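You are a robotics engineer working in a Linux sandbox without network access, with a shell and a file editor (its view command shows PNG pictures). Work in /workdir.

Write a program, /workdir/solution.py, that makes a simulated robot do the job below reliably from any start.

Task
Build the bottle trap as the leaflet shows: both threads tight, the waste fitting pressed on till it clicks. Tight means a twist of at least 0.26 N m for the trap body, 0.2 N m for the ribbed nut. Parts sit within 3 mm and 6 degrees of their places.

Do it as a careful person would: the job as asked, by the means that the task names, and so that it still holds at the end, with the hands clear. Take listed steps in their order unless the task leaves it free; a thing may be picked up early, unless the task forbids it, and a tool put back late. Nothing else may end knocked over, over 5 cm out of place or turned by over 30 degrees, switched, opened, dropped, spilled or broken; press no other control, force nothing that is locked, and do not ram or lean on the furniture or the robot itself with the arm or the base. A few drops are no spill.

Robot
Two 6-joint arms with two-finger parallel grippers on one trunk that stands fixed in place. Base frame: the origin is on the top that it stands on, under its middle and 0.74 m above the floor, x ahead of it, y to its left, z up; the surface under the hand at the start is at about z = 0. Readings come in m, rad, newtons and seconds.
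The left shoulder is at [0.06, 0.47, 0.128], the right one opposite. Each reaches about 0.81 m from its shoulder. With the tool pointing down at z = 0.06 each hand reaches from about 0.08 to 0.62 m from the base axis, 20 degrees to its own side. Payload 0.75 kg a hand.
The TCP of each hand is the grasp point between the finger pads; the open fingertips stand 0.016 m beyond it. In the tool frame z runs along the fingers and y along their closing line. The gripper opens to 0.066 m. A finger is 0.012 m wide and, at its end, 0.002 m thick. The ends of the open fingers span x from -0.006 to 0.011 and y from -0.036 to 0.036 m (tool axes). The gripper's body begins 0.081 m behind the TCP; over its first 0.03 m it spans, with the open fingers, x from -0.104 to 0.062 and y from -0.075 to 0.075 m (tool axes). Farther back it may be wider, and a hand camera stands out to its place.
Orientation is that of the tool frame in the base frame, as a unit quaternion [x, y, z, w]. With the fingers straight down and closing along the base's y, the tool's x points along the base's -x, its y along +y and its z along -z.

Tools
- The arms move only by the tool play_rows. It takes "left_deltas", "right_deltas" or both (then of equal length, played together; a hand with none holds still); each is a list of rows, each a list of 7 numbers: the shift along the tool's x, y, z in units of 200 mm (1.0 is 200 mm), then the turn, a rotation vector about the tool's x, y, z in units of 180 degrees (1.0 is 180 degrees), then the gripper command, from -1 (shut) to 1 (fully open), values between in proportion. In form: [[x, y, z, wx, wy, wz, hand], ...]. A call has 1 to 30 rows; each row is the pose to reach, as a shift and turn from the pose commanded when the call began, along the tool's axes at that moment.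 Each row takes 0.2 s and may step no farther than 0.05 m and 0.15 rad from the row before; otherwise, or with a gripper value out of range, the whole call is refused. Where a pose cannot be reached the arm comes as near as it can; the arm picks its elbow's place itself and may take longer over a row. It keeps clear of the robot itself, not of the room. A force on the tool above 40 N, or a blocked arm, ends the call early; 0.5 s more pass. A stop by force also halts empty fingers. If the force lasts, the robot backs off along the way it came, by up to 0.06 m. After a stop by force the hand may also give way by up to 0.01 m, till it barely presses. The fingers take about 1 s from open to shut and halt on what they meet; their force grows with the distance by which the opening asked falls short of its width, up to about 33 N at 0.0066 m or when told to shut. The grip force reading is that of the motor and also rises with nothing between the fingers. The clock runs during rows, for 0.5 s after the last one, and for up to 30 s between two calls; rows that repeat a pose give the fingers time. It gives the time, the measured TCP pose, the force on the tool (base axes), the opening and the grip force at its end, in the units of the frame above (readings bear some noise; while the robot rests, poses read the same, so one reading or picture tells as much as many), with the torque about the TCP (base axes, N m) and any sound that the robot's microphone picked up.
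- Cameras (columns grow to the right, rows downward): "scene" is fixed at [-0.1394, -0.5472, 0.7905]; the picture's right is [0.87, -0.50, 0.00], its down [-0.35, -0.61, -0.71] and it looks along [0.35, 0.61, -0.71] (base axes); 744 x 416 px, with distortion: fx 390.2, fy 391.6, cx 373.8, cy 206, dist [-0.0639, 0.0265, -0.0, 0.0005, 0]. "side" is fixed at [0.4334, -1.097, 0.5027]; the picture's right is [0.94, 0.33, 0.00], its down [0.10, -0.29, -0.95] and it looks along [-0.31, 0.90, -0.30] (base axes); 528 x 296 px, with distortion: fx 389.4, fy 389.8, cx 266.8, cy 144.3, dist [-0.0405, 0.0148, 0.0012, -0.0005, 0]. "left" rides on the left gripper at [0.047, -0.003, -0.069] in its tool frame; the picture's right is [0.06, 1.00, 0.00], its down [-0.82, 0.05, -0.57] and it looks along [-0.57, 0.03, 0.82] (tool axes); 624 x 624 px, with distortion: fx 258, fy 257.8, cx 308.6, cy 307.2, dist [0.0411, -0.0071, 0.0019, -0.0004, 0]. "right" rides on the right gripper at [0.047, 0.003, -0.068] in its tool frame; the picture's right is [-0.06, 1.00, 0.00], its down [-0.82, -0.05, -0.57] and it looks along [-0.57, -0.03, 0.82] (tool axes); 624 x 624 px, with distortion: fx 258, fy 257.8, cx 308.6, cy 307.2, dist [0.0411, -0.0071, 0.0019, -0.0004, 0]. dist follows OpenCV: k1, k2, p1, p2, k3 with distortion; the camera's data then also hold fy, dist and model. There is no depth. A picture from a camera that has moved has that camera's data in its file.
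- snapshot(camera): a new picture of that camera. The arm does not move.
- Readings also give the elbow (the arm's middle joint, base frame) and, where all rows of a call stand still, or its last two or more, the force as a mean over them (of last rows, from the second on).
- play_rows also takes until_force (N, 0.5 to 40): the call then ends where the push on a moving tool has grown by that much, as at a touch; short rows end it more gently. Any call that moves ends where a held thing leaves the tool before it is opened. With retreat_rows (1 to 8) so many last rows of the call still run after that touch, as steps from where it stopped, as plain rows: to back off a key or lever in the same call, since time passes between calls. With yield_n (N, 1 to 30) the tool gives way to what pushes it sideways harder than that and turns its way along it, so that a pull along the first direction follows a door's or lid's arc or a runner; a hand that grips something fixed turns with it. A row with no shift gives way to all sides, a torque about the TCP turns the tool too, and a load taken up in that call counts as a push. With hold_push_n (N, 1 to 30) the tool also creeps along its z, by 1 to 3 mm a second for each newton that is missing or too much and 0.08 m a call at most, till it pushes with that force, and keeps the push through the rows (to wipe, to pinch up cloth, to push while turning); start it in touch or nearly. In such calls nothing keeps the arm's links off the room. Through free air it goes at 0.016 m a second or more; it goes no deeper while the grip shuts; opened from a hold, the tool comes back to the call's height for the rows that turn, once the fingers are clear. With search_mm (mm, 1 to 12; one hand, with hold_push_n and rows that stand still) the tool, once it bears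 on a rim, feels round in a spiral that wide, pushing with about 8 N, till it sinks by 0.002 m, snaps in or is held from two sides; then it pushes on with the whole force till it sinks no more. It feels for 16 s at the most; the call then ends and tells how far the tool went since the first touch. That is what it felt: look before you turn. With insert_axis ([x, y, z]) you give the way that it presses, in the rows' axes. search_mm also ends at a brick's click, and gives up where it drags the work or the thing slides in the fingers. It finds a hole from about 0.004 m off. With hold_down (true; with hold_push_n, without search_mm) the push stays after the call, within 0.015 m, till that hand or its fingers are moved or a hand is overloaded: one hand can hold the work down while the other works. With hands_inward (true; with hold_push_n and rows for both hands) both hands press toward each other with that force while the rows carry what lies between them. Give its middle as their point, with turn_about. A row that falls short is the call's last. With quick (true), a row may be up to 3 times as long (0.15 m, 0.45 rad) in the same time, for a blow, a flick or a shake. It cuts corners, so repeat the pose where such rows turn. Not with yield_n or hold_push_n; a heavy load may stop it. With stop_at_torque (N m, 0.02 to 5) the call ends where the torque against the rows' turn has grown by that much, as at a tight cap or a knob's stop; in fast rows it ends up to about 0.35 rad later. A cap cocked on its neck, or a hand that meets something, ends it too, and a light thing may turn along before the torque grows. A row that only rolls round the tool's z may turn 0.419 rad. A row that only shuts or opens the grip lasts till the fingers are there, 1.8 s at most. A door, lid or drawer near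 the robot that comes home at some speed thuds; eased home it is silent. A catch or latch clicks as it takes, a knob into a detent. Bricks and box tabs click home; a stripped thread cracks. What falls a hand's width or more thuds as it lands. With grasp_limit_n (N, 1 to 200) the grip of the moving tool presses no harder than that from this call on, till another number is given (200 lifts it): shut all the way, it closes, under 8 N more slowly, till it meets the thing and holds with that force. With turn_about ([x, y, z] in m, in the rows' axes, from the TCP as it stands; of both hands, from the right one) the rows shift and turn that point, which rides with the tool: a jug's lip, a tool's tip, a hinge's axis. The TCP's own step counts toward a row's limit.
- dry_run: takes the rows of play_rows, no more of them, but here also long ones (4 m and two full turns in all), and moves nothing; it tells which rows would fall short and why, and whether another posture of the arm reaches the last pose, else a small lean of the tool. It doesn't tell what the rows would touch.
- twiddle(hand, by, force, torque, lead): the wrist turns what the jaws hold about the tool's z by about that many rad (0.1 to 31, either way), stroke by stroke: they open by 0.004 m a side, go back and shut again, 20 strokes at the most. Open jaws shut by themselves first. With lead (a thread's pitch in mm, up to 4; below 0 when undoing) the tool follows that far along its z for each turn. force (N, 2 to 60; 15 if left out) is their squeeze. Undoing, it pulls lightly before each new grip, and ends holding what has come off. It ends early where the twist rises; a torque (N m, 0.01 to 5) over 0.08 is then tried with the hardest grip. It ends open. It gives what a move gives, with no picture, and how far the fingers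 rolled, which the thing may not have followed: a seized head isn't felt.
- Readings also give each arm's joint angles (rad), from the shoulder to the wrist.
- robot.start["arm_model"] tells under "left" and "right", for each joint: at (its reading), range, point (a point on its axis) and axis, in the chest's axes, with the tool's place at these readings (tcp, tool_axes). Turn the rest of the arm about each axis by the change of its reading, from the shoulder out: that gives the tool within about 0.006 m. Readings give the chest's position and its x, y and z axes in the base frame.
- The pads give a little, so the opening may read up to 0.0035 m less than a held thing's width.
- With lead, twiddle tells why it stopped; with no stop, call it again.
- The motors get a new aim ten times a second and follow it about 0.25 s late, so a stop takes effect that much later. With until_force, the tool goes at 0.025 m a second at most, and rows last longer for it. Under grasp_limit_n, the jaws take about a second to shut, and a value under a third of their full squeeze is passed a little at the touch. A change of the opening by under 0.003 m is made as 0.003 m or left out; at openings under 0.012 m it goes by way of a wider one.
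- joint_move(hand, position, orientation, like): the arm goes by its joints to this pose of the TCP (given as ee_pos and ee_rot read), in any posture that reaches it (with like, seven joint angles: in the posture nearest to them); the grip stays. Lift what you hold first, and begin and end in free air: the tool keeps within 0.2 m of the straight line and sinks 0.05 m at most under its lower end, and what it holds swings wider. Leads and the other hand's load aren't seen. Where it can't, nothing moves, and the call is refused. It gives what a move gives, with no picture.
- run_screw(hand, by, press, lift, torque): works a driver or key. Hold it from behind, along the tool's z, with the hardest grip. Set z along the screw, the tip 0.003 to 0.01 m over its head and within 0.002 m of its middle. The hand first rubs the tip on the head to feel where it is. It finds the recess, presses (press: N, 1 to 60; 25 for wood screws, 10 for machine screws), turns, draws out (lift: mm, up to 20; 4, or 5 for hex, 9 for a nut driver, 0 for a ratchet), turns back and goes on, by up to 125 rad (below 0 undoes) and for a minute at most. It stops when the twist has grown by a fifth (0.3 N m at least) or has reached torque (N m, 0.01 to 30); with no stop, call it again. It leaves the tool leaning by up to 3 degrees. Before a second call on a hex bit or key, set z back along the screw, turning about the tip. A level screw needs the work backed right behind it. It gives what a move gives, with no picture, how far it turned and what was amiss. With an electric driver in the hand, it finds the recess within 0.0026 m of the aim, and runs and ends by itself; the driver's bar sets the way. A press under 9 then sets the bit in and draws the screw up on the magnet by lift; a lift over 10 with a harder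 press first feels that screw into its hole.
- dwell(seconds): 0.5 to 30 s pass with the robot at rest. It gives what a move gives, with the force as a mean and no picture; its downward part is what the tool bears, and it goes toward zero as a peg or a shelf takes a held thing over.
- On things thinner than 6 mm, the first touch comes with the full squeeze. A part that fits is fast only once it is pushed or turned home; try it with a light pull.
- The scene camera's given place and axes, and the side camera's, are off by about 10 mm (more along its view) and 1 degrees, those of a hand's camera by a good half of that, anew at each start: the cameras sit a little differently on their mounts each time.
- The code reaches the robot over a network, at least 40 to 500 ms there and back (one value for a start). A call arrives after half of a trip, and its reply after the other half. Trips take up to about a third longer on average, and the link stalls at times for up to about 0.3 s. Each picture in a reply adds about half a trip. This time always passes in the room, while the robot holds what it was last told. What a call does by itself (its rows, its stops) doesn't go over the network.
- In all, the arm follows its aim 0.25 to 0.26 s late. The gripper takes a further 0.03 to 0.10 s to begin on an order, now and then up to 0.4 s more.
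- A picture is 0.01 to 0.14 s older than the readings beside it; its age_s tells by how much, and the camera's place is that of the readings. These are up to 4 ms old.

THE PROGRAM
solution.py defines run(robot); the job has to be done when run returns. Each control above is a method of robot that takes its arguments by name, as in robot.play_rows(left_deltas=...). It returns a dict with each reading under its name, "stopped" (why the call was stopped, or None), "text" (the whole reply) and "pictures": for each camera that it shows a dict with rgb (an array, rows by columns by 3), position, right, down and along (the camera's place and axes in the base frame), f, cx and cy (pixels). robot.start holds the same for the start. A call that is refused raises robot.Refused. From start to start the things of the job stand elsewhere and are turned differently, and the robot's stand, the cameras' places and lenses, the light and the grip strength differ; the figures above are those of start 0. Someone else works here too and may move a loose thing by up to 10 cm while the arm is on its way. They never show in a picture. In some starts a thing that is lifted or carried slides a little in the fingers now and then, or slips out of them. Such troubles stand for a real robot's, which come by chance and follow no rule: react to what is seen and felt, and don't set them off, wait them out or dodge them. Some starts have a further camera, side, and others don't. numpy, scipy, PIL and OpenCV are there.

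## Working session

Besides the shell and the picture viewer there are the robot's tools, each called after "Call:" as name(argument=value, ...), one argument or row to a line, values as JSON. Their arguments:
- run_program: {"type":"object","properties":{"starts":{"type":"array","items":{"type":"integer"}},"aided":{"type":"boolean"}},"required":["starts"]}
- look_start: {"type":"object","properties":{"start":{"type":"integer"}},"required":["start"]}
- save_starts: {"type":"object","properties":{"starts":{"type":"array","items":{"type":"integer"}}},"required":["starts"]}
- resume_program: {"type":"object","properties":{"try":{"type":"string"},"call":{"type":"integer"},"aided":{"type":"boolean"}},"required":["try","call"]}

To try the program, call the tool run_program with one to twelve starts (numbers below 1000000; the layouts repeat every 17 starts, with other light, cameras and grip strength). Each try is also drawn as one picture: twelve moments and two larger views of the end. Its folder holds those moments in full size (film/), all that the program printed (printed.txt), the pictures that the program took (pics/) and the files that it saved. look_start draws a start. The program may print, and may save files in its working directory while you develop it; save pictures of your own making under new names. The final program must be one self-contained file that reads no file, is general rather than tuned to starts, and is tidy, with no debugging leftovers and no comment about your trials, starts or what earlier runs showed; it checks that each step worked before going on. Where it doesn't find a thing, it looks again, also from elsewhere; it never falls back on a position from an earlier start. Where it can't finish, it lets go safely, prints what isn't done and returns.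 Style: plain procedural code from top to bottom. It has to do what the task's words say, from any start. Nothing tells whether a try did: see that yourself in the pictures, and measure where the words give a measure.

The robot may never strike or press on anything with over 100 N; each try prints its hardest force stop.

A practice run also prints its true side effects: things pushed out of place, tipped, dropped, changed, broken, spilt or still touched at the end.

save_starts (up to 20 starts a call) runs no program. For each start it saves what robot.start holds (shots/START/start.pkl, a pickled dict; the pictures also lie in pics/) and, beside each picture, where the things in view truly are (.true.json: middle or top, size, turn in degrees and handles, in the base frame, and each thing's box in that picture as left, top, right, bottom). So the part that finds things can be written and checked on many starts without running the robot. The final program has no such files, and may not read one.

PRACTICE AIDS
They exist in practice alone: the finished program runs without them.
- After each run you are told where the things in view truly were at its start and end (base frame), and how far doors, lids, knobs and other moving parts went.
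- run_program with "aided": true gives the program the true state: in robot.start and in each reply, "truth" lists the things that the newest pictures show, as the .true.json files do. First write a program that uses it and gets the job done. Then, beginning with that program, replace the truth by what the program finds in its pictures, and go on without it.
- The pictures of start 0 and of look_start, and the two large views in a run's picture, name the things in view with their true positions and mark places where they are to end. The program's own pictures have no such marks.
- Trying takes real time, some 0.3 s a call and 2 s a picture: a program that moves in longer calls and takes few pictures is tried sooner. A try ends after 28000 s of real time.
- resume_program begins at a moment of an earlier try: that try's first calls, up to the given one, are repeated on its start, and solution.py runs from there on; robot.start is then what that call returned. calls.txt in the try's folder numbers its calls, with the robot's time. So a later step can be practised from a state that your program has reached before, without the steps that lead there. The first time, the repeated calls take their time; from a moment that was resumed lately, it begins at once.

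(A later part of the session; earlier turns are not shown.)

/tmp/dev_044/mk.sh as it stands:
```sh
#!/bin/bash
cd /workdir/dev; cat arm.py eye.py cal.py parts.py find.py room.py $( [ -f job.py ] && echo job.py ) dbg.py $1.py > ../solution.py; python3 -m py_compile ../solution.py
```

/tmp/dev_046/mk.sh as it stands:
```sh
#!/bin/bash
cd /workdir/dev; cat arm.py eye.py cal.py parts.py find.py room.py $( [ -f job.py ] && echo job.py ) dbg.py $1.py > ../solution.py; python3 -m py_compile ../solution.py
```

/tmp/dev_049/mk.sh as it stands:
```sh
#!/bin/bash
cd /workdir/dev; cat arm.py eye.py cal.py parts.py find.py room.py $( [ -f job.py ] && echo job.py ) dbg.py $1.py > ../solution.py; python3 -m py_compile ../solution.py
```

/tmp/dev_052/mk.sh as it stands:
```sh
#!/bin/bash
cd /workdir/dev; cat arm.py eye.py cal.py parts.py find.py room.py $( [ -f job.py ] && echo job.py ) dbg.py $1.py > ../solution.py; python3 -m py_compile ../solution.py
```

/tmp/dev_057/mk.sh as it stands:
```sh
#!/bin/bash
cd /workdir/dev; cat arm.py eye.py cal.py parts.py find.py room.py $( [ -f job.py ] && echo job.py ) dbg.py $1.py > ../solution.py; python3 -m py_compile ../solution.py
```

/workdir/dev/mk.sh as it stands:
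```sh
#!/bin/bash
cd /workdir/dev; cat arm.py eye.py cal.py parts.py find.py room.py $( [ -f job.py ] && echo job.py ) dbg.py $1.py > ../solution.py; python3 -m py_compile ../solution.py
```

```bash
cd /workdir; for r in runs/069_start*; do echo == $r; grep -nE "entered|rests|came along|>>|Trouble|held body|gauge body|TRUTH (body|cup)|is tight" $r/log.txt | cut -c1-150 | tail -32; done
```

```text
== runs/069_start121
28:   TRUTH cup [0.157, 0.0, 0.024] yaw -68.0 tilt 0 [0.0, 0.048] 
30:   entered -0.2 -0.2
31:   rests -0.2
36:   TRUTH cup [0.157, 0.0, 0.024] yaw -68.0 tilt 0 [0.0, 0.048] 
43:   held body [ 0.2  0.  81.7] tilt [0.5 0.1] moved [-0.2  0.   0.1] w 0.0382 0.58
44:   held body [ 0.2  0.6 82. ] tilt [ 0.4 -0.5] moved [-0.1  0.6  0.3] w 0.0382 0.51
46:   TRUTH body [0.159, -0.013, 0.092] yaw -80.0 tilt 1 [0.052, 0.131] 
47:   TRUTH cup [0.157, 0.0, 0.024] yaw -68.0 tilt 0 [0.0, 0.048] 
49:>> turned
50:   entered 0.4 2.0
51:   rests 2.0
53:   came along
55:   TRUTH body [0.155, 0.013, 0.084] yaw 115.0 tilt 1 [0.045, 0.124] 
56:   TRUTH cup [0.16, 0.001, 0.024] yaw -70.0 tilt 1 [0.0, 0.049] 
57:   gauge body [168.2  -0.9  44.1] moved [ 3.1 -0.1 -2.9] 0.6 False
62:The body is tight: the twist reads 0.63 N m.
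63:   TRUTH body [0.156, -0.012, 0.148] yaw -118.0 tilt 2 [0.108, 0.188] 
64:   TRUTH cup [0.161, 0.001, 0.093] yaw -105.0 tilt 2 [0.068, 0.118] 
69:   gauge body [165.4   4.8  39.7] moved [ 0.1 -0.  -0.2] 0.54 False
70:   TRUTH body [0.162, -0.007, 0.079] yaw -70.0 tilt 0 [0.04, 0.118] 
71:   TRUTH cup [0.157, 0.006, 0.024] yaw -57.0 tilt 0 [0.0, 0.048] 
== runs/069_start124
27:Trouble: the left arm was stopped: stopped in row 7 (left hand): the held thing left the tool; the commanded pose is now the measured one
40:   TRUTH cup [0.169, 0.0, 0.024] yaw -124.0 tilt 0 [0.0, 0.048] 
42:   entered 1.7 1.8
43:   rests 1.8
48:   TRUTH cup [0.169, -0.001, 0.024] yaw -124.0 tilt 0 [0.0, 0.048] 
55:   held body [-0.6 -0.1 80.6] tilt [0.5 0.3] moved [-0.3 -0.1  0.1] w 0.0378 0.61
56:   held body [-0.7 -0.3 80.6] tilt [0.6 0.4] moved [-0.1 -0.2 -0. ] w 0.0378 0.54
58:   TRUTH body [0.167, -0.014, 0.09] yaw -101.0 tilt 0 [0.05, 0.129] 
59:   TRUTH cup [0.169, -0.001, 0.024] yaw -124.0 tilt 0 [0.0, 0.048] 
61:>> turned
62:   entered 0.6 2.0
63:   rests 2.0
65:   came along
67:   TRUTH body [0.169, 0.015, 0.084] yaw 95.0 tilt 0 [0.045, 0.123] 
68:   TRUTH cup [0.17, 0.002, 0.024] yaw -127.0 tilt 0 [0.0, 0.048] 
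69:   gauge body [167.8   2.4  45.6] moved [ 1.5  2.3 -1.3] 0.57 False
71:   TRUTH body [0.164, 0.013, 0.082] yaw 130.0 tilt 1 [0.042, 0.122] 
72:   TRUTH cup [0.172, 0.004, 0.025] yaw -133.0 tilt 1 [0.0, 0.049] 
73:   gauge body [170.1   3.4  43.1] moved [ 2.3  0.9 -2.5] 0.58 False
78:The body is tight: the twist reads 0.67 N m.
79:   TRUTH body [0.169, -0.01, 0.153] yaw -113.0 tilt 1 [0.113, 0.193] 
80:   TRUTH cup [0.174, 0.002, 0.098] yaw -134.0 tilt 1 [0.073, 0.123] 
85:   gauge body [163.2   2.   41. ] moved [-0.   0.2  0.5] 0.57 False
86:   TRUTH body [0.171, -0.011, 0.079] yaw -71.0 tilt 0 [0.04, 0.118] 
87:   TRUTH cup [0.166, 0.001, 0.024] yaw -92.0 tilt 0 [0.0, 0.048] 
== runs/069_start125
28:   TRUTH cup [0.17, 0.001, 0.024] yaw 80.0 tilt 0 [0.0, 0.048] 
30:   entered -0.5 -0.5
31:   rests -0.5
36:   TRUTH cup [0.17, 0.001, 0.024] yaw 80.0 tilt 0 [0.0, 0.048] 
43:Trouble: the right arm was stopped: stopped in row 6 (right hand): the held thing left the tool; the commanded pose is now the measured one
46:   TRUTH body [-0.011, -0.265, 0.031] yaw -155.0 tilt 91 [-0.002, 0.064] 
51:   held body [76.9  0.5 22. ] tilt [-56.4  -0.4] moved [0.2 0.5 0.2] w 0.0377 0.51
53:   held body [77.   0.6 22.1] tilt [-56.4  -0.5] moved [0.1 0.1 0.1] w 0.0377 0.51
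59:   held body [-0.5 -0.1 80.6] tilt [0.3 0. ] moved [-0.8 -0.1 -0.8] w 0.0377 0.69
61:Trouble: the right arm was stopped: stopped in row 5 (right hand): the held thing left the tool; the commanded pose is now the measured one
64:   TRUTH body [0.106, -0.026, 0.025] yaw 78.0 tilt 91 [-0.013, 0.063] 
69:   held body [77.5  1.6  0.3] tilt [-56.8  -1.3] moved [1.2 1.6 3. ] w 0.0377 0.49
73:   held body [77.5  1.5  0.4] tilt [-56.8  -1.3] moved [ 0.1 -0.1  0.1] w 0.0377 0.61
79:   held body [-0.1 -0.4 80.3] tilt [0.2 0.3] moved [-0.8 -0.4 -1.2] w 0.0369 0.63
80:   held body [-0.2 -0.5 80.4] tilt [0.3 0.4] moved [-0.1 -0.1  0.1] w 0.0369 0.6
82:   TRUTH body [0.178, -0.01, 0.092] yaw -56.0 tilt 0 [0.052, 0.131] 
83:   TRUTH cup [0.17, 0.001, 0.024] yaw 80.0 tilt 0 [0.0, 0.048] 
85:   entered 0.1 2.0
86:   rests 2.0
88:   came along
90:   TRUTH body [0.161, 0.008, 0.084] yaw 137.0 tilt 0 [0.044, 0.123] 
91:   TRUTH cup [0.171, -0.001, 0.024] yaw 79.0 tilt 0 [0.0, 0.048] 
92:   gauge body [167.2  -1.5  44.6] moved [ 1.3 -1.8 -1.9] 0.61 False
94:   TRUTH body [0.159, 0.001, 0.081] yaw 168.0 tilt 0 [0.042, 0.12] 
95:   TRUTH cup [0.172, -0.002, 0.024] yaw 75.0 tilt 0 [0.0, 0.048] 
96:   gauge body [168.   -1.7  41.7] moved [ 0.8 -0.2 -2.9] 0.64 False
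101:The body is tight: the twist reads 0.70 N m.
102:   TRUTH body [0.177, -0.013, 0.15] yaw -64.0 tilt 1 [0.11, 0.19] 
103:   TRUTH cup [0.172, -0.003, 0.095] yaw 74.0 tilt 1 [0.07, 0.12] 
108:   gauge body [166.3  -0.   39.9] moved [-0.  -0.1 -0. ] 0.61 False
109:   TRUTH body [0.171, 0.013, 0.079] yaw 89.0 tilt 0 [0.04, 0.118] 
110:   TRUTH cup [0.17, 0.0, 0.024] yaw -133.0 tilt 0 [0.0, 0.048] 
== runs/069_start128
28:   TRUTH cup [0.165, -0.001, 0.024] yaw -171.0 tilt 0 [0.0, 0.048] 
30:   entered -0.7 -0.6
31:   rests -0.6
36:   TRUTH cup [0.165, -0.001, 0.024] yaw -171.0 tilt 0 [0.0, 0.048] 
42:   held body [-66.7   0.4  35.2] tilt [53.6 -0.2] moved [-0.1  0.4  0.1] w 0.037 0.77
44:   held body [-66.6   0.5  35.6] tilt [53.4 -0.3] moved [0.1 0.1 0.4] w 0.037 0.71
50:   held body [-0.3  0.1 81.2] tilt [ 0.3 -0.1] moved [-0.2  0.1  0.2] w 0.0368 0.67
51:   held body [-0.1  0.2 81. ] tilt [ 0.2 -0.2] moved [ 0.2  0.1 -0.2] w 0.0368 0.67
53:   TRUTH body [0.157, -0.012, 0.089] yaw -123.0 tilt 1 [0.05, 0.129] 
54:   TRUTH cup [0.165, -0.001, 0.024] yaw -171.0 tilt 0 [0.0, 0.048] 
56:>> turned
57:   entered -0.1 2.0
58:   rests 2.0
60:   came along
62:   TRUTH body [0.169, 0.013, 0.084] yaw 76.0 tilt 0 [0.045, 0.123] 
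63:   TRUTH cup [0.166, 0.0, 0.024] yaw -173.0 tilt 0 [0.0, 0.048] 
64:   gauge body [166.4   1.4  44.7] moved [ 1.1  0.4 -1.9] 0.63 False
66:   TRUTH body [0.163, 0.013, 0.082] yaw 108.0 tilt 1 [0.042, 0.121] 
67:   TRUTH cup [0.167, 0.002, 0.024] yaw -178.0 tilt 1 [0.0, 0.049] 
68:   gauge body [167.4   2.8  41.9] moved [ 1.   1.4 -2.8] 0.61 False
73:The body is tight: the twist reads 0.58 N m.
74:   TRUTH body [0.159, -0.009, 0.151] yaw -132.0 tilt 1 [0.111, 0.19] 
75:   TRUTH cup [0.168, 0.001, 0.096] yaw -178.0 tilt 1 [0.071, 0.12] 
80:   gauge body [163.7  -1.4  40.2] moved [0. 0. 0.] 0.65 False
81:   TRUTH body [0.165, -0.016, 0.079] yaw -80.0 tilt 0 [0.04, 0.118] 
82:   TRUTH cup [0.163, -0.003, 0.024] yaw -126.0 tilt 0 [0.0, 0.048] 
```

```bash
cd /workdir; dev/mk.sh e0
```

```text
(no output)
```

Call:
run_program(
  starts=[133,134,135,136,137,138,139,140,141,142,143,144],
)

```text
start 133: the program ran to its end; ended at 1073 s after 669 calls; force stops 0; side effects: none; picture: runs/070_start133/film.png
truly, at the start (base frame, m): sediment cup middle [0.108, 0.023, 0.024], turned -95.0 degrees; sealing ring middle [0.049, 0.209, 0.014], turned -65.0 degrees; dip tube middle [0.201, 0.276, 0.067], turned 33.0 degrees; rubber washer middle [0.03, -0.186, 0.015], turned -80.0 degrees; waste strainer middle [0.12, -0.273, 0.021], turned 14.0 degrees; trap body middle [0.124, 0.274, 0.043], turned -65.0 degrees; ribbed nut middle [0.054, -0.268, 0.017], turned -80.0 degrees; waste fitting middle [0.221, -0.231, 0.027], turned 15.0 degrees; trap leaflet middle [0.46, 0.03, 0.133], turned -88.0 degrees; trap parts tray middle [0.113, 0.239, 0.009], turned -65.0 degrees; waste parts tray middle [0.106, -0.218, 0.007], turned -80.0 degrees
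truly, at the end (base frame, m): sediment cup middle [0.163, 0.003, 0.024], turned -8.0 degrees; sealing ring middle [0.162, 0.003, 0.038], turned 31.0 degrees; dip tube middle [0.163, 0.003, 0.111], turned 95.0 degrees; rubber washer middle [0.163, 0.003, 0.124], turned 160.0 degrees; waste strainer middle [0.162, 0.003, 0.198], turned -69.0 degrees; trap body middle [0.167, -0.01, 0.079], turned -72.0 degrees; ribbed nut middle [0.163, 0.003, 0.119], turned 101.0 degrees; waste fitting middle [0.163, 0.003, 0.174], turned -58.0 degrees; trap parts tray middle [0.113, 0.239, 0.009], turned -65.0 degrees; waste parts tray middle [0.106, -0.218, 0.007], turned -80.0 degrees
The body is tight: the twist reads 0.66 N m.
Trouble: the nut is not where it was
The nut is tight: the twist reads 0.61 N m.
The fitting has clicked.
The bottle trap is built.
cpu 92

start 134: the program ran to its end; ended at 1137 s after 704 calls; force stops 0; side effects: none; picture: runs/070_start134/film.png
truly, at the start (base frame, m): sediment cup middle [0.12, 0.002, 0.024], turned -109.0 degrees; sealing ring middle [0.055, 0.229, 0.014], turned -73.0 degrees; dip tube middle [0.212, 0.321, 0.067], turned -62.0 degrees; rubber washer middle [0.066, -0.195, 0.015], turned -102.0 degrees; waste strainer middle [0.205, -0.323, 0.021], turned -146.0 degrees; trap body middle [0.139, 0.282, 0.043], turned -73.0 degrees; ribbed nut middle [0.106, -0.269, 0.017], turned 163.0 degrees; waste fitting middle [0.219, -0.231, 0.027], turned -15.0 degrees; trap leaflet middle [0.412, 0.055, 0.133], turned -88.0 degrees; waste parts tray middle [0.125, -0.254, 0.007], turned -102.0 degrees; trap parts tray middle [0.123, 0.249, 0.009], turned -73.0 degrees
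truly, at the end (base frame, m): sediment cup middle [0.153, 0.0, 0.024], turned -161.0 degrees; sealing ring middle [0.153, -0.001, 0.038], turned -16.0 degrees; dip tube middle [0.153, 0.0, 0.111], turned -5.0 degrees; rubber washer middle [0.153, 0.0, 0.124], turned 154.0 degrees; waste strainer middle [0.152, 0.001, 0.198], turned 159.0 degrees; trap body middle [0.156, -0.013, 0.079], turned -78.0 degrees; ribbed nut middle [0.153, 0.0, 0.119], turned 51.0 degrees; waste fitting middle [0.153, 0.0, 0.174], turned -77.0 degrees; waste parts tray middle [0.125, -0.254, 0.007], turned -102.0 degrees; trap parts tray middle [0.123, 0.249, 0.009], turned -73.0 degrees
Trouble: the body is not where it was
The body is tight: the twist reads 0.68 N m.
The nut is tight: the twist reads 0.82 N m.
The fitting has clicked.
The bottle trap is built.
cpu 78

start 135: the program ran to its end; ended at 1059 s after 663 calls; force stops 0; side effects: none; picture: runs/070_start135/film.png
truly, at the start (base frame, m): sediment cup middle [0.128, 0.032, 0.024], turned -86.0 degrees; sealing ring middle [0.034, 0.25, 0.014], turned -96.0 degrees; dip tube middle [0.211, 0.203, 0.067], turned -21.0 degrees; rubber washer middle [0.04, -0.177, 0.015], turned -88.0 degrees; waste strainer middle [0.167, -0.263, 0.021], turned -88.0 degrees; trap body middle [0.131, 0.267, 0.043], turned -96.0 degrees; ribbed nut middle [0.018, -0.296, 0.017], turned -131.0 degrees; waste fitting middle [0.22, -0.148, 0.027], turned 151.0 degrees; trap leaflet middle [0.441, 0.082, 0.133], turned -81.0 degrees; trap parts tray middle [0.103, 0.243, 0.009], turned -96.0 degrees; waste parts tray middle [0.111, -0.22, 0.007], turned -88.0 degrees
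truly, at the end (base frame, m): sediment cup middle [0.161, 0.001, 0.024], turned -15.0 degrees; sealing ring middle [0.161, 0.002, 0.038], turned -120.0 degrees; dip tube middle [0.161, 0.002, 0.111], turned 54.0 degrees; rubber washer middle [0.161, 0.002, 0.124], turned 176.0 degrees; waste strainer middle [0.162, 0.001, 0.198], turned -160.0 degrees; trap body middle [0.166, -0.011, 0.079], turned -70.0 degrees; ribbed nut middle [0.161, 0.001, 0.118], turned 97.0 degrees; waste fitting middle [0.161, 0.002, 0.174], turned 79.0 degrees; trap parts tray middle [0.103, 0.243, 0.009], turned -96.0 degrees; waste parts tray middle [0.111, -0.221, 0.007], turned -88.0 degrees
The body is tight: the twist reads 0.76 N m.
The nut is tight: the twist reads 0.75 N m.
The fitting has clicked.
The bottle trap is built.
cpu 92

start 136: the program ran to its end; ended at 1415 s after 781 calls; force stops 0; side effects: none; picture: runs/070_start136/film.png
truly, at the start (base frame, m): sediment cup middle [0.134, 0.016, 0.024], turned -98.0 degrees; sealing ring middle [0.096, 0.225, 0.014], turned -82.0 degrees; dip tube middle [0.245, 0.207, 0.067], turned -82.0 degrees; rubber washer middle [0.055, -0.188, 0.015], turned -82.0 degrees; waste strainer middle [0.192, -0.259, 0.021], turned -82.0 degrees; trap body middle [0.237, 0.322, 0.031], turned 144.0 degrees; ribbed nut middle [0.107, -0.266, 0.017], turned -85.0 degrees; waste fitting middle [0.221, -0.172, 0.027], turned 136.0 degrees; trap leaflet middle [0.467, 0.052, 0.133], turned -86.0 degrees; trap parts tray middle [0.165, 0.235, 0.009], turned -82.0 degrees; waste parts tray middle [0.131, -0.222, 0.007], turned -82.0 degrees
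truly, at the end (base frame, m): sediment cup middle [0.165, -0.002, 0.024], turned 87.0 degrees; sealing ring middle [0.165, -0.002, 0.038], turned -143.0 degrees; dip tube middle [0.164, -0.001, 0.111], turned -23.0 degrees; rubber washer middle [0.164, -0.001, 0.124], turned -175.0 degrees; waste strainer middle [0.164, -0.001, 0.198], turned -154.0 degrees; trap body middle [0.168, -0.015, 0.079], turned -78.0 degrees; ribbed nut middle [0.165, -0.002, 0.119], turned 146.0 degrees; waste fitting middle [0.164, -0.001, 0.174], turned 62.0 degrees; trap parts tray middle [0.165, 0.235, 0.009], turned -82.0 degrees; waste parts tray middle [0.131, -0.222, 0.007], turned -82.0 degrees
The body is tight: the twist reads 0.61 N m.
Trouble: the nut is not where it was
The nut is tight: the twist reads 0.68 N m.
The fitting has clicked.
The bottle trap is built.
cpu 99

start 137: the program ran to its end; ended at 1131 s after 654 calls; force stops 0; side effects: none; picture: runs/070_start137/film.png
truly, at the start (base frame, m): sediment cup middle [0.13, 0.022, 0.024], turned -118.0 degrees; sealing ring middle [0.088, 0.196, 0.014], turned -75.0 degrees; dip tube middle [0.266, 0.191, 0.067], turned 166.0 degrees; rubber washer middle [0.072, -0.211, 0.015], turned -75.0 degrees; waste strainer middle [0.185, -0.273, 0.021], turned -108.0 degrees; trap body middle [0.173, 0.246, 0.043], turned -75.0 degrees; ribbed nut middle [0.103, -0.291, 0.017], turned -75.0 degrees; waste fitting middle [0.199, -0.183, 0.027], turned -75.0 degrees; waste parts tray middle [0.151, -0.237, 0.007], turned -75.0 degrees; trap leaflet middle [0.481, -0.027, 0.133], turned -92.0 degrees; trap parts tray middle [0.156, 0.213, 0.009], turned -75.0 degrees
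truly, at the end (base frame, m): sediment cup middle [0.168, -0.002, 0.024], turned -41.0 degrees; sealing ring middle [0.167, -0.002, 0.038], turned 28.0 degrees; dip tube middle [0.167, -0.002, 0.111], turned -130.0 degrees; rubber washer middle [0.167, -0.002, 0.124], turned 168.0 degrees; waste strainer middle [0.166, -0.003, 0.198], turned 179.0 degrees; trap body middle [0.172, -0.014, 0.079], turned -70.0 degrees; ribbed nut middle [0.168, -0.002, 0.119], turned -154.0 degrees; waste fitting middle [0.167, -0.002, 0.174], turned -148.0 degrees; waste parts tray middle [0.151, -0.237, 0.007], turned -75.0 degrees; trap parts tray middle [0.156, 0.213, 0.009], turned -75.0 degrees
The body is tight: the twist reads 0.66 N m.
The nut is tight: the twist reads 0.65 N m.
The fitting has clicked.
The bottle trap is built.
cpu 83

start 138: the program ran to its end; ended at 1214 s after 784 calls; force stops 0; side effects: none; picture: runs/070_start138/film.png
truly, at the start (base frame, m): sediment cup middle [0.132, 0.015, 0.024], turned -74.0 degrees; sealing ring middle [0.088, 0.186, 0.014], turned -62.0 degrees; dip tube middle [0.011, 0.236, 0.067], turned -120.0 degrees; rubber washer middle [0.053, -0.191, 0.015], turned -81.0 degrees; waste strainer middle [0.191, -0.26, 0.021], turned -81.0 degrees; trap body middle [0.16, 0.254, 0.043], turned -62.0 degrees; ribbed nut middle [0.044, -0.303, 0.017], turned 54.0 degrees; waste fitting middle [0.152, -0.178, 0.027], turned -46.0 degrees; waste parts tray middle [0.13, -0.224, 0.007], turned -81.0 degrees; trap parts tray middle [0.15, 0.219, 0.009], turned -62.0 degrees
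truly, at the end (base frame, m): sediment cup middle [0.154, -0.004, 0.024], turned -47.0 degrees; sealing ring middle [0.155, -0.004, 0.038], turned 22.0 degrees; dip tube middle [0.154, -0.004, 0.111], turned -4.0 degrees; rubber washer middle [0.154, -0.004, 0.124], turned 177.0 degrees; waste strainer middle [0.154, -0.004, 0.198], turned -149.0 degrees; trap body middle [0.161, -0.015, 0.079], turned -57.0 degrees; ribbed nut middle [0.154, -0.004, 0.119], turned -29.0 degrees; waste fitting middle [0.154, -0.004, 0.174], turned -128.0 degrees; waste parts tray middle [0.13, -0.224, 0.007], turned -81.0 degrees; trap parts tray middle [0.15, 0.219, 0.009], turned -62.0 degrees
The body is tight: the twist reads 0.63 N m.
The nut is tight: the twist reads 0.87 N m.
Trouble: the nut is not home
The nut is tight: the twist reads 0.63 N m.
The fitting has clicked.
The bottle trap is built.
cpu 109

start 139: the program ran to its end; ended at 1189 s after 666 calls; force stops 0; side effects: none; picture: runs/070_start139/film.png
truly, at the start (base frame, m): sediment cup middle [0.106, -0.006, 0.024], turned -86.0 degrees; sealing ring middle [0.061, 0.189, 0.014], turned -81.0 degrees; dip tube middle [0.171, 0.171, 0.067], turned -161.0 degrees; rubber washer middle [0.066, -0.211, 0.015], turned -92.0 degrees; waste strainer middle [0.188, -0.305, 0.021], turned -92.0 degrees; trap body middle [0.223, 0.265, 0.029], turned 82.0 degrees; ribbed nut middle [0.153, -0.24, 0.017], turned 167.0 degrees; waste fitting middle [0.244, -0.23, 0.027], turned -68.0 degrees; waste parts tray middle [0.134, -0.258, 0.007], turned -92.0 degrees; trap leaflet middle [0.478, -0.049, 0.133], turned -77.0 degrees
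truly, at the end (base frame, m): sediment cup middle [0.169, 0.002, 0.024], turned -75.0 degrees; sealing ring middle [0.169, 0.003, 0.038], turned -20.0 degrees; dip tube middle [0.169, 0.002, 0.111], turned -78.0 degrees; rubber washer middle [0.169, 0.002, 0.124], turned 165.0 degrees; waste strainer middle [0.168, 0.002, 0.198], turned -155.0 degrees; trap body middle [0.172, -0.011, 0.079], turned -76.0 degrees; ribbed nut middle [0.169, 0.002, 0.119], turned -12.0 degrees; waste fitting middle [0.169, 0.002, 0.174], turned -129.0 degrees; waste parts tray middle [0.134, -0.258, 0.007], turned -92.0 degrees; trap parts tray middle [0.13, 0.201, 0.009], turned -81.0 degrees
The body is tight: the twist reads 0.65 N m.
The nut is tight: the twist reads 0.65 N m.
The fitting has clicked.
The bottle trap is built.
cpu 84

start 140: the program ran to its end; ended at 1124 s after 643 calls; force stops 0; side effects: none; picture: runs/070_start140/film.png
truly, at the start (base frame, m): sediment cup middle [0.113, -0.007, 0.024], turned -108.0 degrees; sealing ring middle [0.082, 0.202, 0.014], turned -81.0 degrees; dip tube middle [0.249, 0.251, 0.067], turned 18.0 degrees; rubber washer middle [0.084, -0.189, 0.015], turned -98.0 degrees; waste strainer middle [0.235, -0.31, 0.021], turned -53.0 degrees; trap body middle [0.172, 0.242, 0.043], turned -81.0 degrees; ribbed nut middle [0.237, -0.196, 0.017], turned 81.0 degrees; waste fitting middle [0.159, -0.194, 0.027], turned -29.0 degrees; trap leaflet middle [0.462, 0.017, 0.133], turned -98.0 degrees; trap parts tray middle [0.152, 0.212, 0.009], turned -81.0 degrees; waste parts tray middle [0.147, -0.243, 0.007], turned -98.0 degrees
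truly, at the end (base frame, m): sediment cup middle [0.166, 0.0, 0.024], turned -121.0 degrees; sealing ring middle [0.166, -0.001, 0.038], turned 49.0 degrees; dip tube middle [0.166, 0.0, 0.111], turned 78.0 degrees; rubber washer middle [0.166, 0.0, 0.124], turned -134.0 degrees; waste strainer middle [0.166, 0.0, 0.198], turned -107.0 degrees; trap body middle [0.168, -0.014, 0.079], turned -80.0 degrees; ribbed nut middle [0.166, 0.0, 0.119], turned 23.0 degrees; waste fitting middle [0.166, 0.0, 0.174], turned -114.0 degrees; waste parts tray middle [0.147, -0.243, 0.007], turned -98.0 degrees; trap parts tray middle [0.152, 0.212, 0.009], turned -81.0 degrees
The body is tight: the twist reads 0.64 N m.
The nut is tight: the twist reads 0.85 N m.
The fitting has clicked.
The bottle trap is built.
cpu 73

start 141: the program ran to its end; ended at 1064 s after 633 calls; force stops 0; side effects: none; picture: runs/070_start141/film.png
truly, at the start (base frame, m): sediment cup middle [0.101, 0.011, 0.024], turned -77.0 degrees; sealing ring middle [0.04, 0.226, 0.014], turned -84.0 degrees; dip tube middle [0.213, 0.241, 0.067], turned -133.0 degrees; rubber washer middle [0.084, -0.204, 0.015], turned -75.0 degrees; waste strainer middle [0.248, -0.213, 0.021], turned -100.0 degrees; trap body middle [0.132, 0.262, 0.043], turned -84.0 degrees; ribbed nut middle [0.123, -0.297, 0.017], turned -86.0 degrees; waste fitting middle [0.158, -0.183, 0.027], turned 138.0 degrees; trap leaflet middle [0.482, 0.052, 0.133], turned -77.0 degrees; waste parts tray middle [0.163, -0.229, 0.007], turned -75.0 degrees; trap parts tray middle [0.11, 0.233, 0.009], turned -84.0 degrees
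truly, at the end (base frame, m): sediment cup middle [0.165, 0.002, 0.024], turned -91.0 degrees; sealing ring middle [0.164, 0.001, 0.038], turned 27.0 degrees; dip tube middle [0.165, 0.001, 0.111], turned -63.0 degrees; rubber washer middle [0.165, 0.001, 0.124], turned -137.0 degrees; waste strainer middle [0.165, 0.001, 0.198], turned -163.0 degrees; trap body middle [0.169, -0.011, 0.079], turned -71.0 degrees; ribbed nut middle [0.165, 0.002, 0.119], turned 174.0 degrees; waste fitting middle [0.165, 0.001, 0.174], turned 56.0 degrees; waste parts tray middle [0.163, -0.229, 0.007], turned -75.0 degrees; trap parts tray middle [0.11, 0.233, 0.009], turned -84.0 degrees
The body is tight: the twist reads 0.70 N m.
The nut is tight: the twist reads 0.77 N m.
The fitting has clicked.
The bottle trap is built.
cpu 82

start 142: the program ran to its end; ended at 1511 s after 750 calls; force stops 0; side effects: none; picture: runs/070_start142/film.png
truly, at the start (base frame, m): sediment cup middle [0.152, 0.042, 0.024], turned 77.0 degrees; sealing ring middle [0.173, -0.212, 0.014], turned 98.0 degrees; dip tube middle [0.098, -0.276, 0.067], turned 26.0 degrees; rubber washer middle [0.201, 0.234, 0.015], turned 100.0 degrees; waste strainer middle [0.039, 0.291, 0.021], turned -111.0 degrees; trap body middle [-0.004, -0.268, 0.031], turned -160.0 degrees; ribbed nut middle [0.188, 0.304, 0.017], turned -167.0 degrees; waste fitting middle [0.129, 0.218, 0.027], turned 1.0 degrees; waste parts tray middle [0.125, 0.267, 0.007], turned 100.0 degrees; trap parts tray middle [0.104, -0.222, 0.009], turned 98.0 degrees
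truly, at the end (base frame, m): sediment cup middle [0.17, 0.002, 0.024], turned 22.0 degrees; sealing ring middle [0.17, 0.001, 0.038], turned 90.0 degrees; dip tube middle [0.17, 0.002, 0.111], turned -65.0 degrees; rubber washer middle [0.17, 0.002, 0.124], turned -92.0 degrees; waste strainer middle [0.17, 0.003, 0.198], turned 2.0 degrees; trap body middle [0.174, 0.014, 0.079], turned 74.0 degrees; ribbed nut middle [0.17, 0.002, 0.118], turned -113.0 degrees; waste fitting middle [0.17, 0.002, 0.174], turned 92.0 degrees; waste parts tray middle [0.125, 0.267, 0.007], turned 100.0 degrees; trap parts tray middle [0.104, -0.222, 0.009], turned 98.0 degrees
The body is tight: the twist reads 0.65 N m.
Trouble: the washer is not home
The nut is tight: the twist reads 0.59 N m.
The fitting has clicked.
The bottle trap is built.
cpu 90

start 143: the program ran to its end; ended at 1125 s after 701 calls; force stops 0; side effects: none; picture: runs/070_start143/film.png
truly, at the start (base frame, m): sediment cup middle [0.102, 0.025, 0.024], turned -92.0 degrees; sealing ring middle [0.053, 0.228, 0.014], turned -77.0 degrees; dip tube middle [0.138, 0.171, 0.067], turned 39.0 degrees; rubber washer middle [0.099, -0.167, 0.015], turned -102.0 degrees; waste strainer middle [0.227, -0.29, 0.021], turned 17.0 degrees; trap body middle [0.148, 0.317, 0.031], turned 66.0 degrees; ribbed nut middle [0.077, -0.276, 0.017], turned 3.0 degrees; waste fitting middle [0.195, -0.185, 0.027], turned -169.0 degrees; waste parts tray middle [0.158, -0.225, 0.007], turned -102.0 degrees; trap leaflet middle [0.483, 0.024, 0.133], turned -80.0 degrees; trap parts tray middle [0.121, 0.244, 0.009], turned -77.0 degrees
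truly, at the end (base frame, m): sediment cup middle [0.159, 0.003, 0.024], turned -60.0 degrees; sealing ring middle [0.159, 0.002, 0.038], turned -25.0 degrees; dip tube middle [0.159, 0.003, 0.111], turned 122.0 degrees; rubber washer middle [0.159, 0.003, 0.124], turned 165.0 degrees; waste strainer middle [0.159, 0.002, 0.198], turned -48.0 degrees; trap body middle [0.164, -0.01, 0.079], turned -71.0 degrees; ribbed nut middle [0.159, 0.003, 0.119], turned -103.0 degrees; waste fitting middle [0.159, 0.003, 0.174], turned 120.0 degrees; trap parts tray middle [0.121, 0.244, 0.009], turned -77.0 degrees; waste parts tray middle [0.158, -0.225, 0.007], turned -102.0 degrees
The body is tight: the twist reads 0.59 N m.
The nut is tight: the twist reads 0.72 N m.
The fitting has clicked.
The bottle trap is built.
cpu 88

start 144: the program ran to its end; ended at 1183 s after 724 calls; force stops 0; side effects: none; picture: runs/070_start144/film.png
truly, at the start (base frame, m): sediment cup middle [0.183, -0.007, 0.024], turned 97.0 degrees; sealing ring middle [0.21, -0.285, 0.014], turned 64.0 degrees; dip tube middle [0.125, -0.174, 0.067], turned -27.0 degrees; rubber washer middle [0.251, 0.246, 0.015], turned 103.0 degrees; waste strainer middle [0.126, 0.32, 0.021], turned 168.0 degrees; trap body middle [0.054, -0.246, 0.029], turned 133.0 degrees; ribbed nut middle [0.222, 0.326, 0.017], turned 103.0 degrees; waste fitting middle [0.077, 0.202, 0.027], turned -129.0 degrees; waste parts tray middle [0.172, 0.274, 0.007], turned 103.0 degrees; trap parts tray middle [0.147, -0.254, 0.009], turned 64.0 degrees
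truly, at the end (base frame, m): sediment cup middle [0.166, -0.003, 0.024], turned -179.0 degrees; sealing ring middle [0.167, -0.003, 0.038], turned -138.0 degrees; dip tube middle [0.166, -0.003, 0.111], turned -117.0 degrees; rubber washer middle [0.166, -0.003, 0.124], turned 161.0 degrees; waste strainer middle [0.165, -0.003, 0.198], turned -109.0 degrees; trap body middle [0.166, 0.01, 0.079], turned 92.0 degrees; ribbed nut middle [0.166, -0.003, 0.119], turned 138.0 degrees; waste fitting middle [0.166, -0.003, 0.174], turned -29.0 degrees; waste parts tray middle [0.172, 0.274, 0.007], turned 103.0 degrees; trap parts tray middle [0.147, -0.254, 0.009], turned 64.0 degrees
Trouble: the body is not where it was
The body is tight: the twist reads 0.66 N m.
The nut is tight: the twist reads 0.80 N m.
The fitting has clicked.
The bottle trap is built.
cpu 101
```

```bash
cd /workdir; for r in runs/070_start*; do echo == $r; grep -A1 "^Trouble" $r/log.txt | cut -c1-150; grep -E "came along|   ! .*(crack|thud)" $r/log.txt | cut -c1-150; done; grep -nE "gauge nut|is tight" runs/070_start138/log.txt | cut -c1-140; grep -nE "washer" runs/070_start142/log.txt | cut -c1-160
```

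```text
== runs/070_start133
Trouble: the nut is not where it was
      at screw_on_nut > bring > grasp > sight > need call 410
== runs/070_start134
Trouble: the body is not where it was
      at screw_on_body > bring > grasp > sight > need call 219
== runs/070_start135
== runs/070_start136
Trouble: the nut is not where it was
      at screw_on_nut > bring > grasp > sight > need call 493
== runs/070_start137
== runs/070_start138
Trouble: the nut is not home
      at screw_on_nut > confirm call 634
== runs/070_start139
== runs/070_start140
== runs/070_start141
== runs/070_start142
Trouble: the washer is not home
      at <lambda> > drop_in > confirm call 481
== runs/070_start143
== runs/070_start144
Trouble: the body is not where it was
      at screw_on_body > bring > grasp > sight > need call 252
52:The body is tight: the twist reads 0.63 N m.
182:   gauge nut [162.7  -2.8 111.4] moved [-0.1 -1.1 -0.3] 0.65 False
183:9.97:0.17 8.97:0.09 7.97:0.06 6.97:0.10 5.97:0.09 5.27:0.08    gauge nut [161.3  -1.1 110.1] moved [-1.4  0.6 -1.3] 0.55 False
184:4.27:0.14 3.27:0.10 2.27:0.05 1.27:0.13 0.27:0.12 0.00:0.09 -0.10:0.09 -0.20:0.12 -0.30:0.10 -0.40:0.11    gauge nut [161.   -0.1 107.9]
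186:The nut is tight: the twist reads 0.87 N m.
188:   gauge nut [160.5  -2.5 106.5] moved [ 0.  -0.   1.3] 0.29 False
190:   gauge nut [160.8   3.2  98.6] moved [ 0.1 -0.1 -6.6] 0.35 False
192:   gauge nut [161.6   2.1  99.5] moved [ 0.2 -0.2 -5.8] 0.4 False
199:   gauge nut [161.   -5.4 105.5] moved [ 0.3 -0.3  0.3] 0.66 False
201:The nut is tight: the twist reads 0.63 N m.
203:   gauge nut [161.   -5.2 106.2] moved [ 0.1 -0.   1.1] 0.5 False
2:  found washer [197.2 235.4  12.7] 1.0 0.82
80:   grip left washer yaw -80 z [ 0.  0. -1.] pitch 0 cost 8.1 None
84:   grip left washer yaw -80 z [ 0.  0. -1.] pitch 0 cost 8.1 None
85:   sight washer [196.9 233.2  11.3] moved [-0.  -0.4 -0.5] tilt [0. 0.] 0.75
86:   sight washer [196.8 233.   10.9] moved [-0.1 -0.2 -0.5] tilt [0. 0.] 0.77
88:   held washer [ 2.7 -0.2 18.2] tilt [1.3 0.3] moved [-0.5 -0.2  0.1] w 0.0248 0.67
89:   held washer [ 2.7 -0.1 18.5] tilt [0.8 0.2] moved [0.  0.  0.4] w 0.025 0.69
91:   hook washer lined [1.9 0.3 5.7] F [1.7, -7.1, 3.6] 
92:   hook washer hung [ 1.7 -0.5 -1.3] F [0.9, -4.6, 0.5] 
93:   hook washer drawn [-1.4 -0.5 -0.8] F [1.3, -4.2, 1.0] 
94:   hook washer lowered [ 0.2 -0.9 -2.5] F [6.0, -16.5, 15.2] 
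95:   hook washer level [-0.1  1.  -2.5] F [4.5, -18.0, 3.0] 
96:   hook washer down [ 0.6  0.9 -2.7] F [-4.3, 16.6, -8.5] 
98:   gauge washer [167.5   1.4 118.1] moved [ 0.2 -0.1 -2.3] 0.48 False
100:   gauge washer [167.4   1.6 115.7] moved [ 0.2  0.1 -4.5] 0.55 False
102:   gauge washer [166.8   1.8 117.9] moved [-0.4  0.3 -2.1] 0.5 False
103:Trouble: the washer is not home
105:  sought washer [167.2   1.6 164.3] 1.0 0.69 5
```

```bash
cd /workdir; cat dev/mkfinal.sh; dev/mkfinal.sh; wc -l solution.py; python3 -m pyflakes solution.py 2>/dev/null | head; grep -n "#" solution.py | head -80
```

```text
#!/bin/bash
cd /workdir/dev; cat head.py arm.py eye.py cal.py parts.py find.py room.py job.py | grep -v '#D$' > ../solution.py; python3 -m py_compile ../solution.py
1957 solution.py
16:# ---------------------------------------------------------------- the arms
25:# All that the program knows: readings, calibration, where the parts are and what the hands hold.
312:# ---------------------------------------------------------------- the hand cameras
465:# ---------------------------------------------------------------- fingers and trays, which calibrate the arms
551:# ---------------------------------------------------------------- the parts
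553:# Sections through the parts' walls: (radius, height) in mm, outward along the base and up the outside.
655:# ---------------------------------------------------------------- finding parts
928:# ---------------------------------------------------------------- getting about
1117:# ---------------------------------------------------------------- keeping track of the parts
1122:# Levels of a part's base on the stack: where it has to be lined up, where it is let go, and where it is home.
1318:# ---------------------------------------------------------------- taking and carrying
1323:# To take a part along its axis: the TCP's height over its base (TIP's for a rubber ring), and the width that the fingers meet.
1326:# The pads' height over its base where it is taken aslant.
1563:# ---------------------------------------------------------------- holding the stack still
1620:# ---------------------------------------------------------------- putting parts on
1786:# ---------------------------------------------------------------- the leaflet's steps
```

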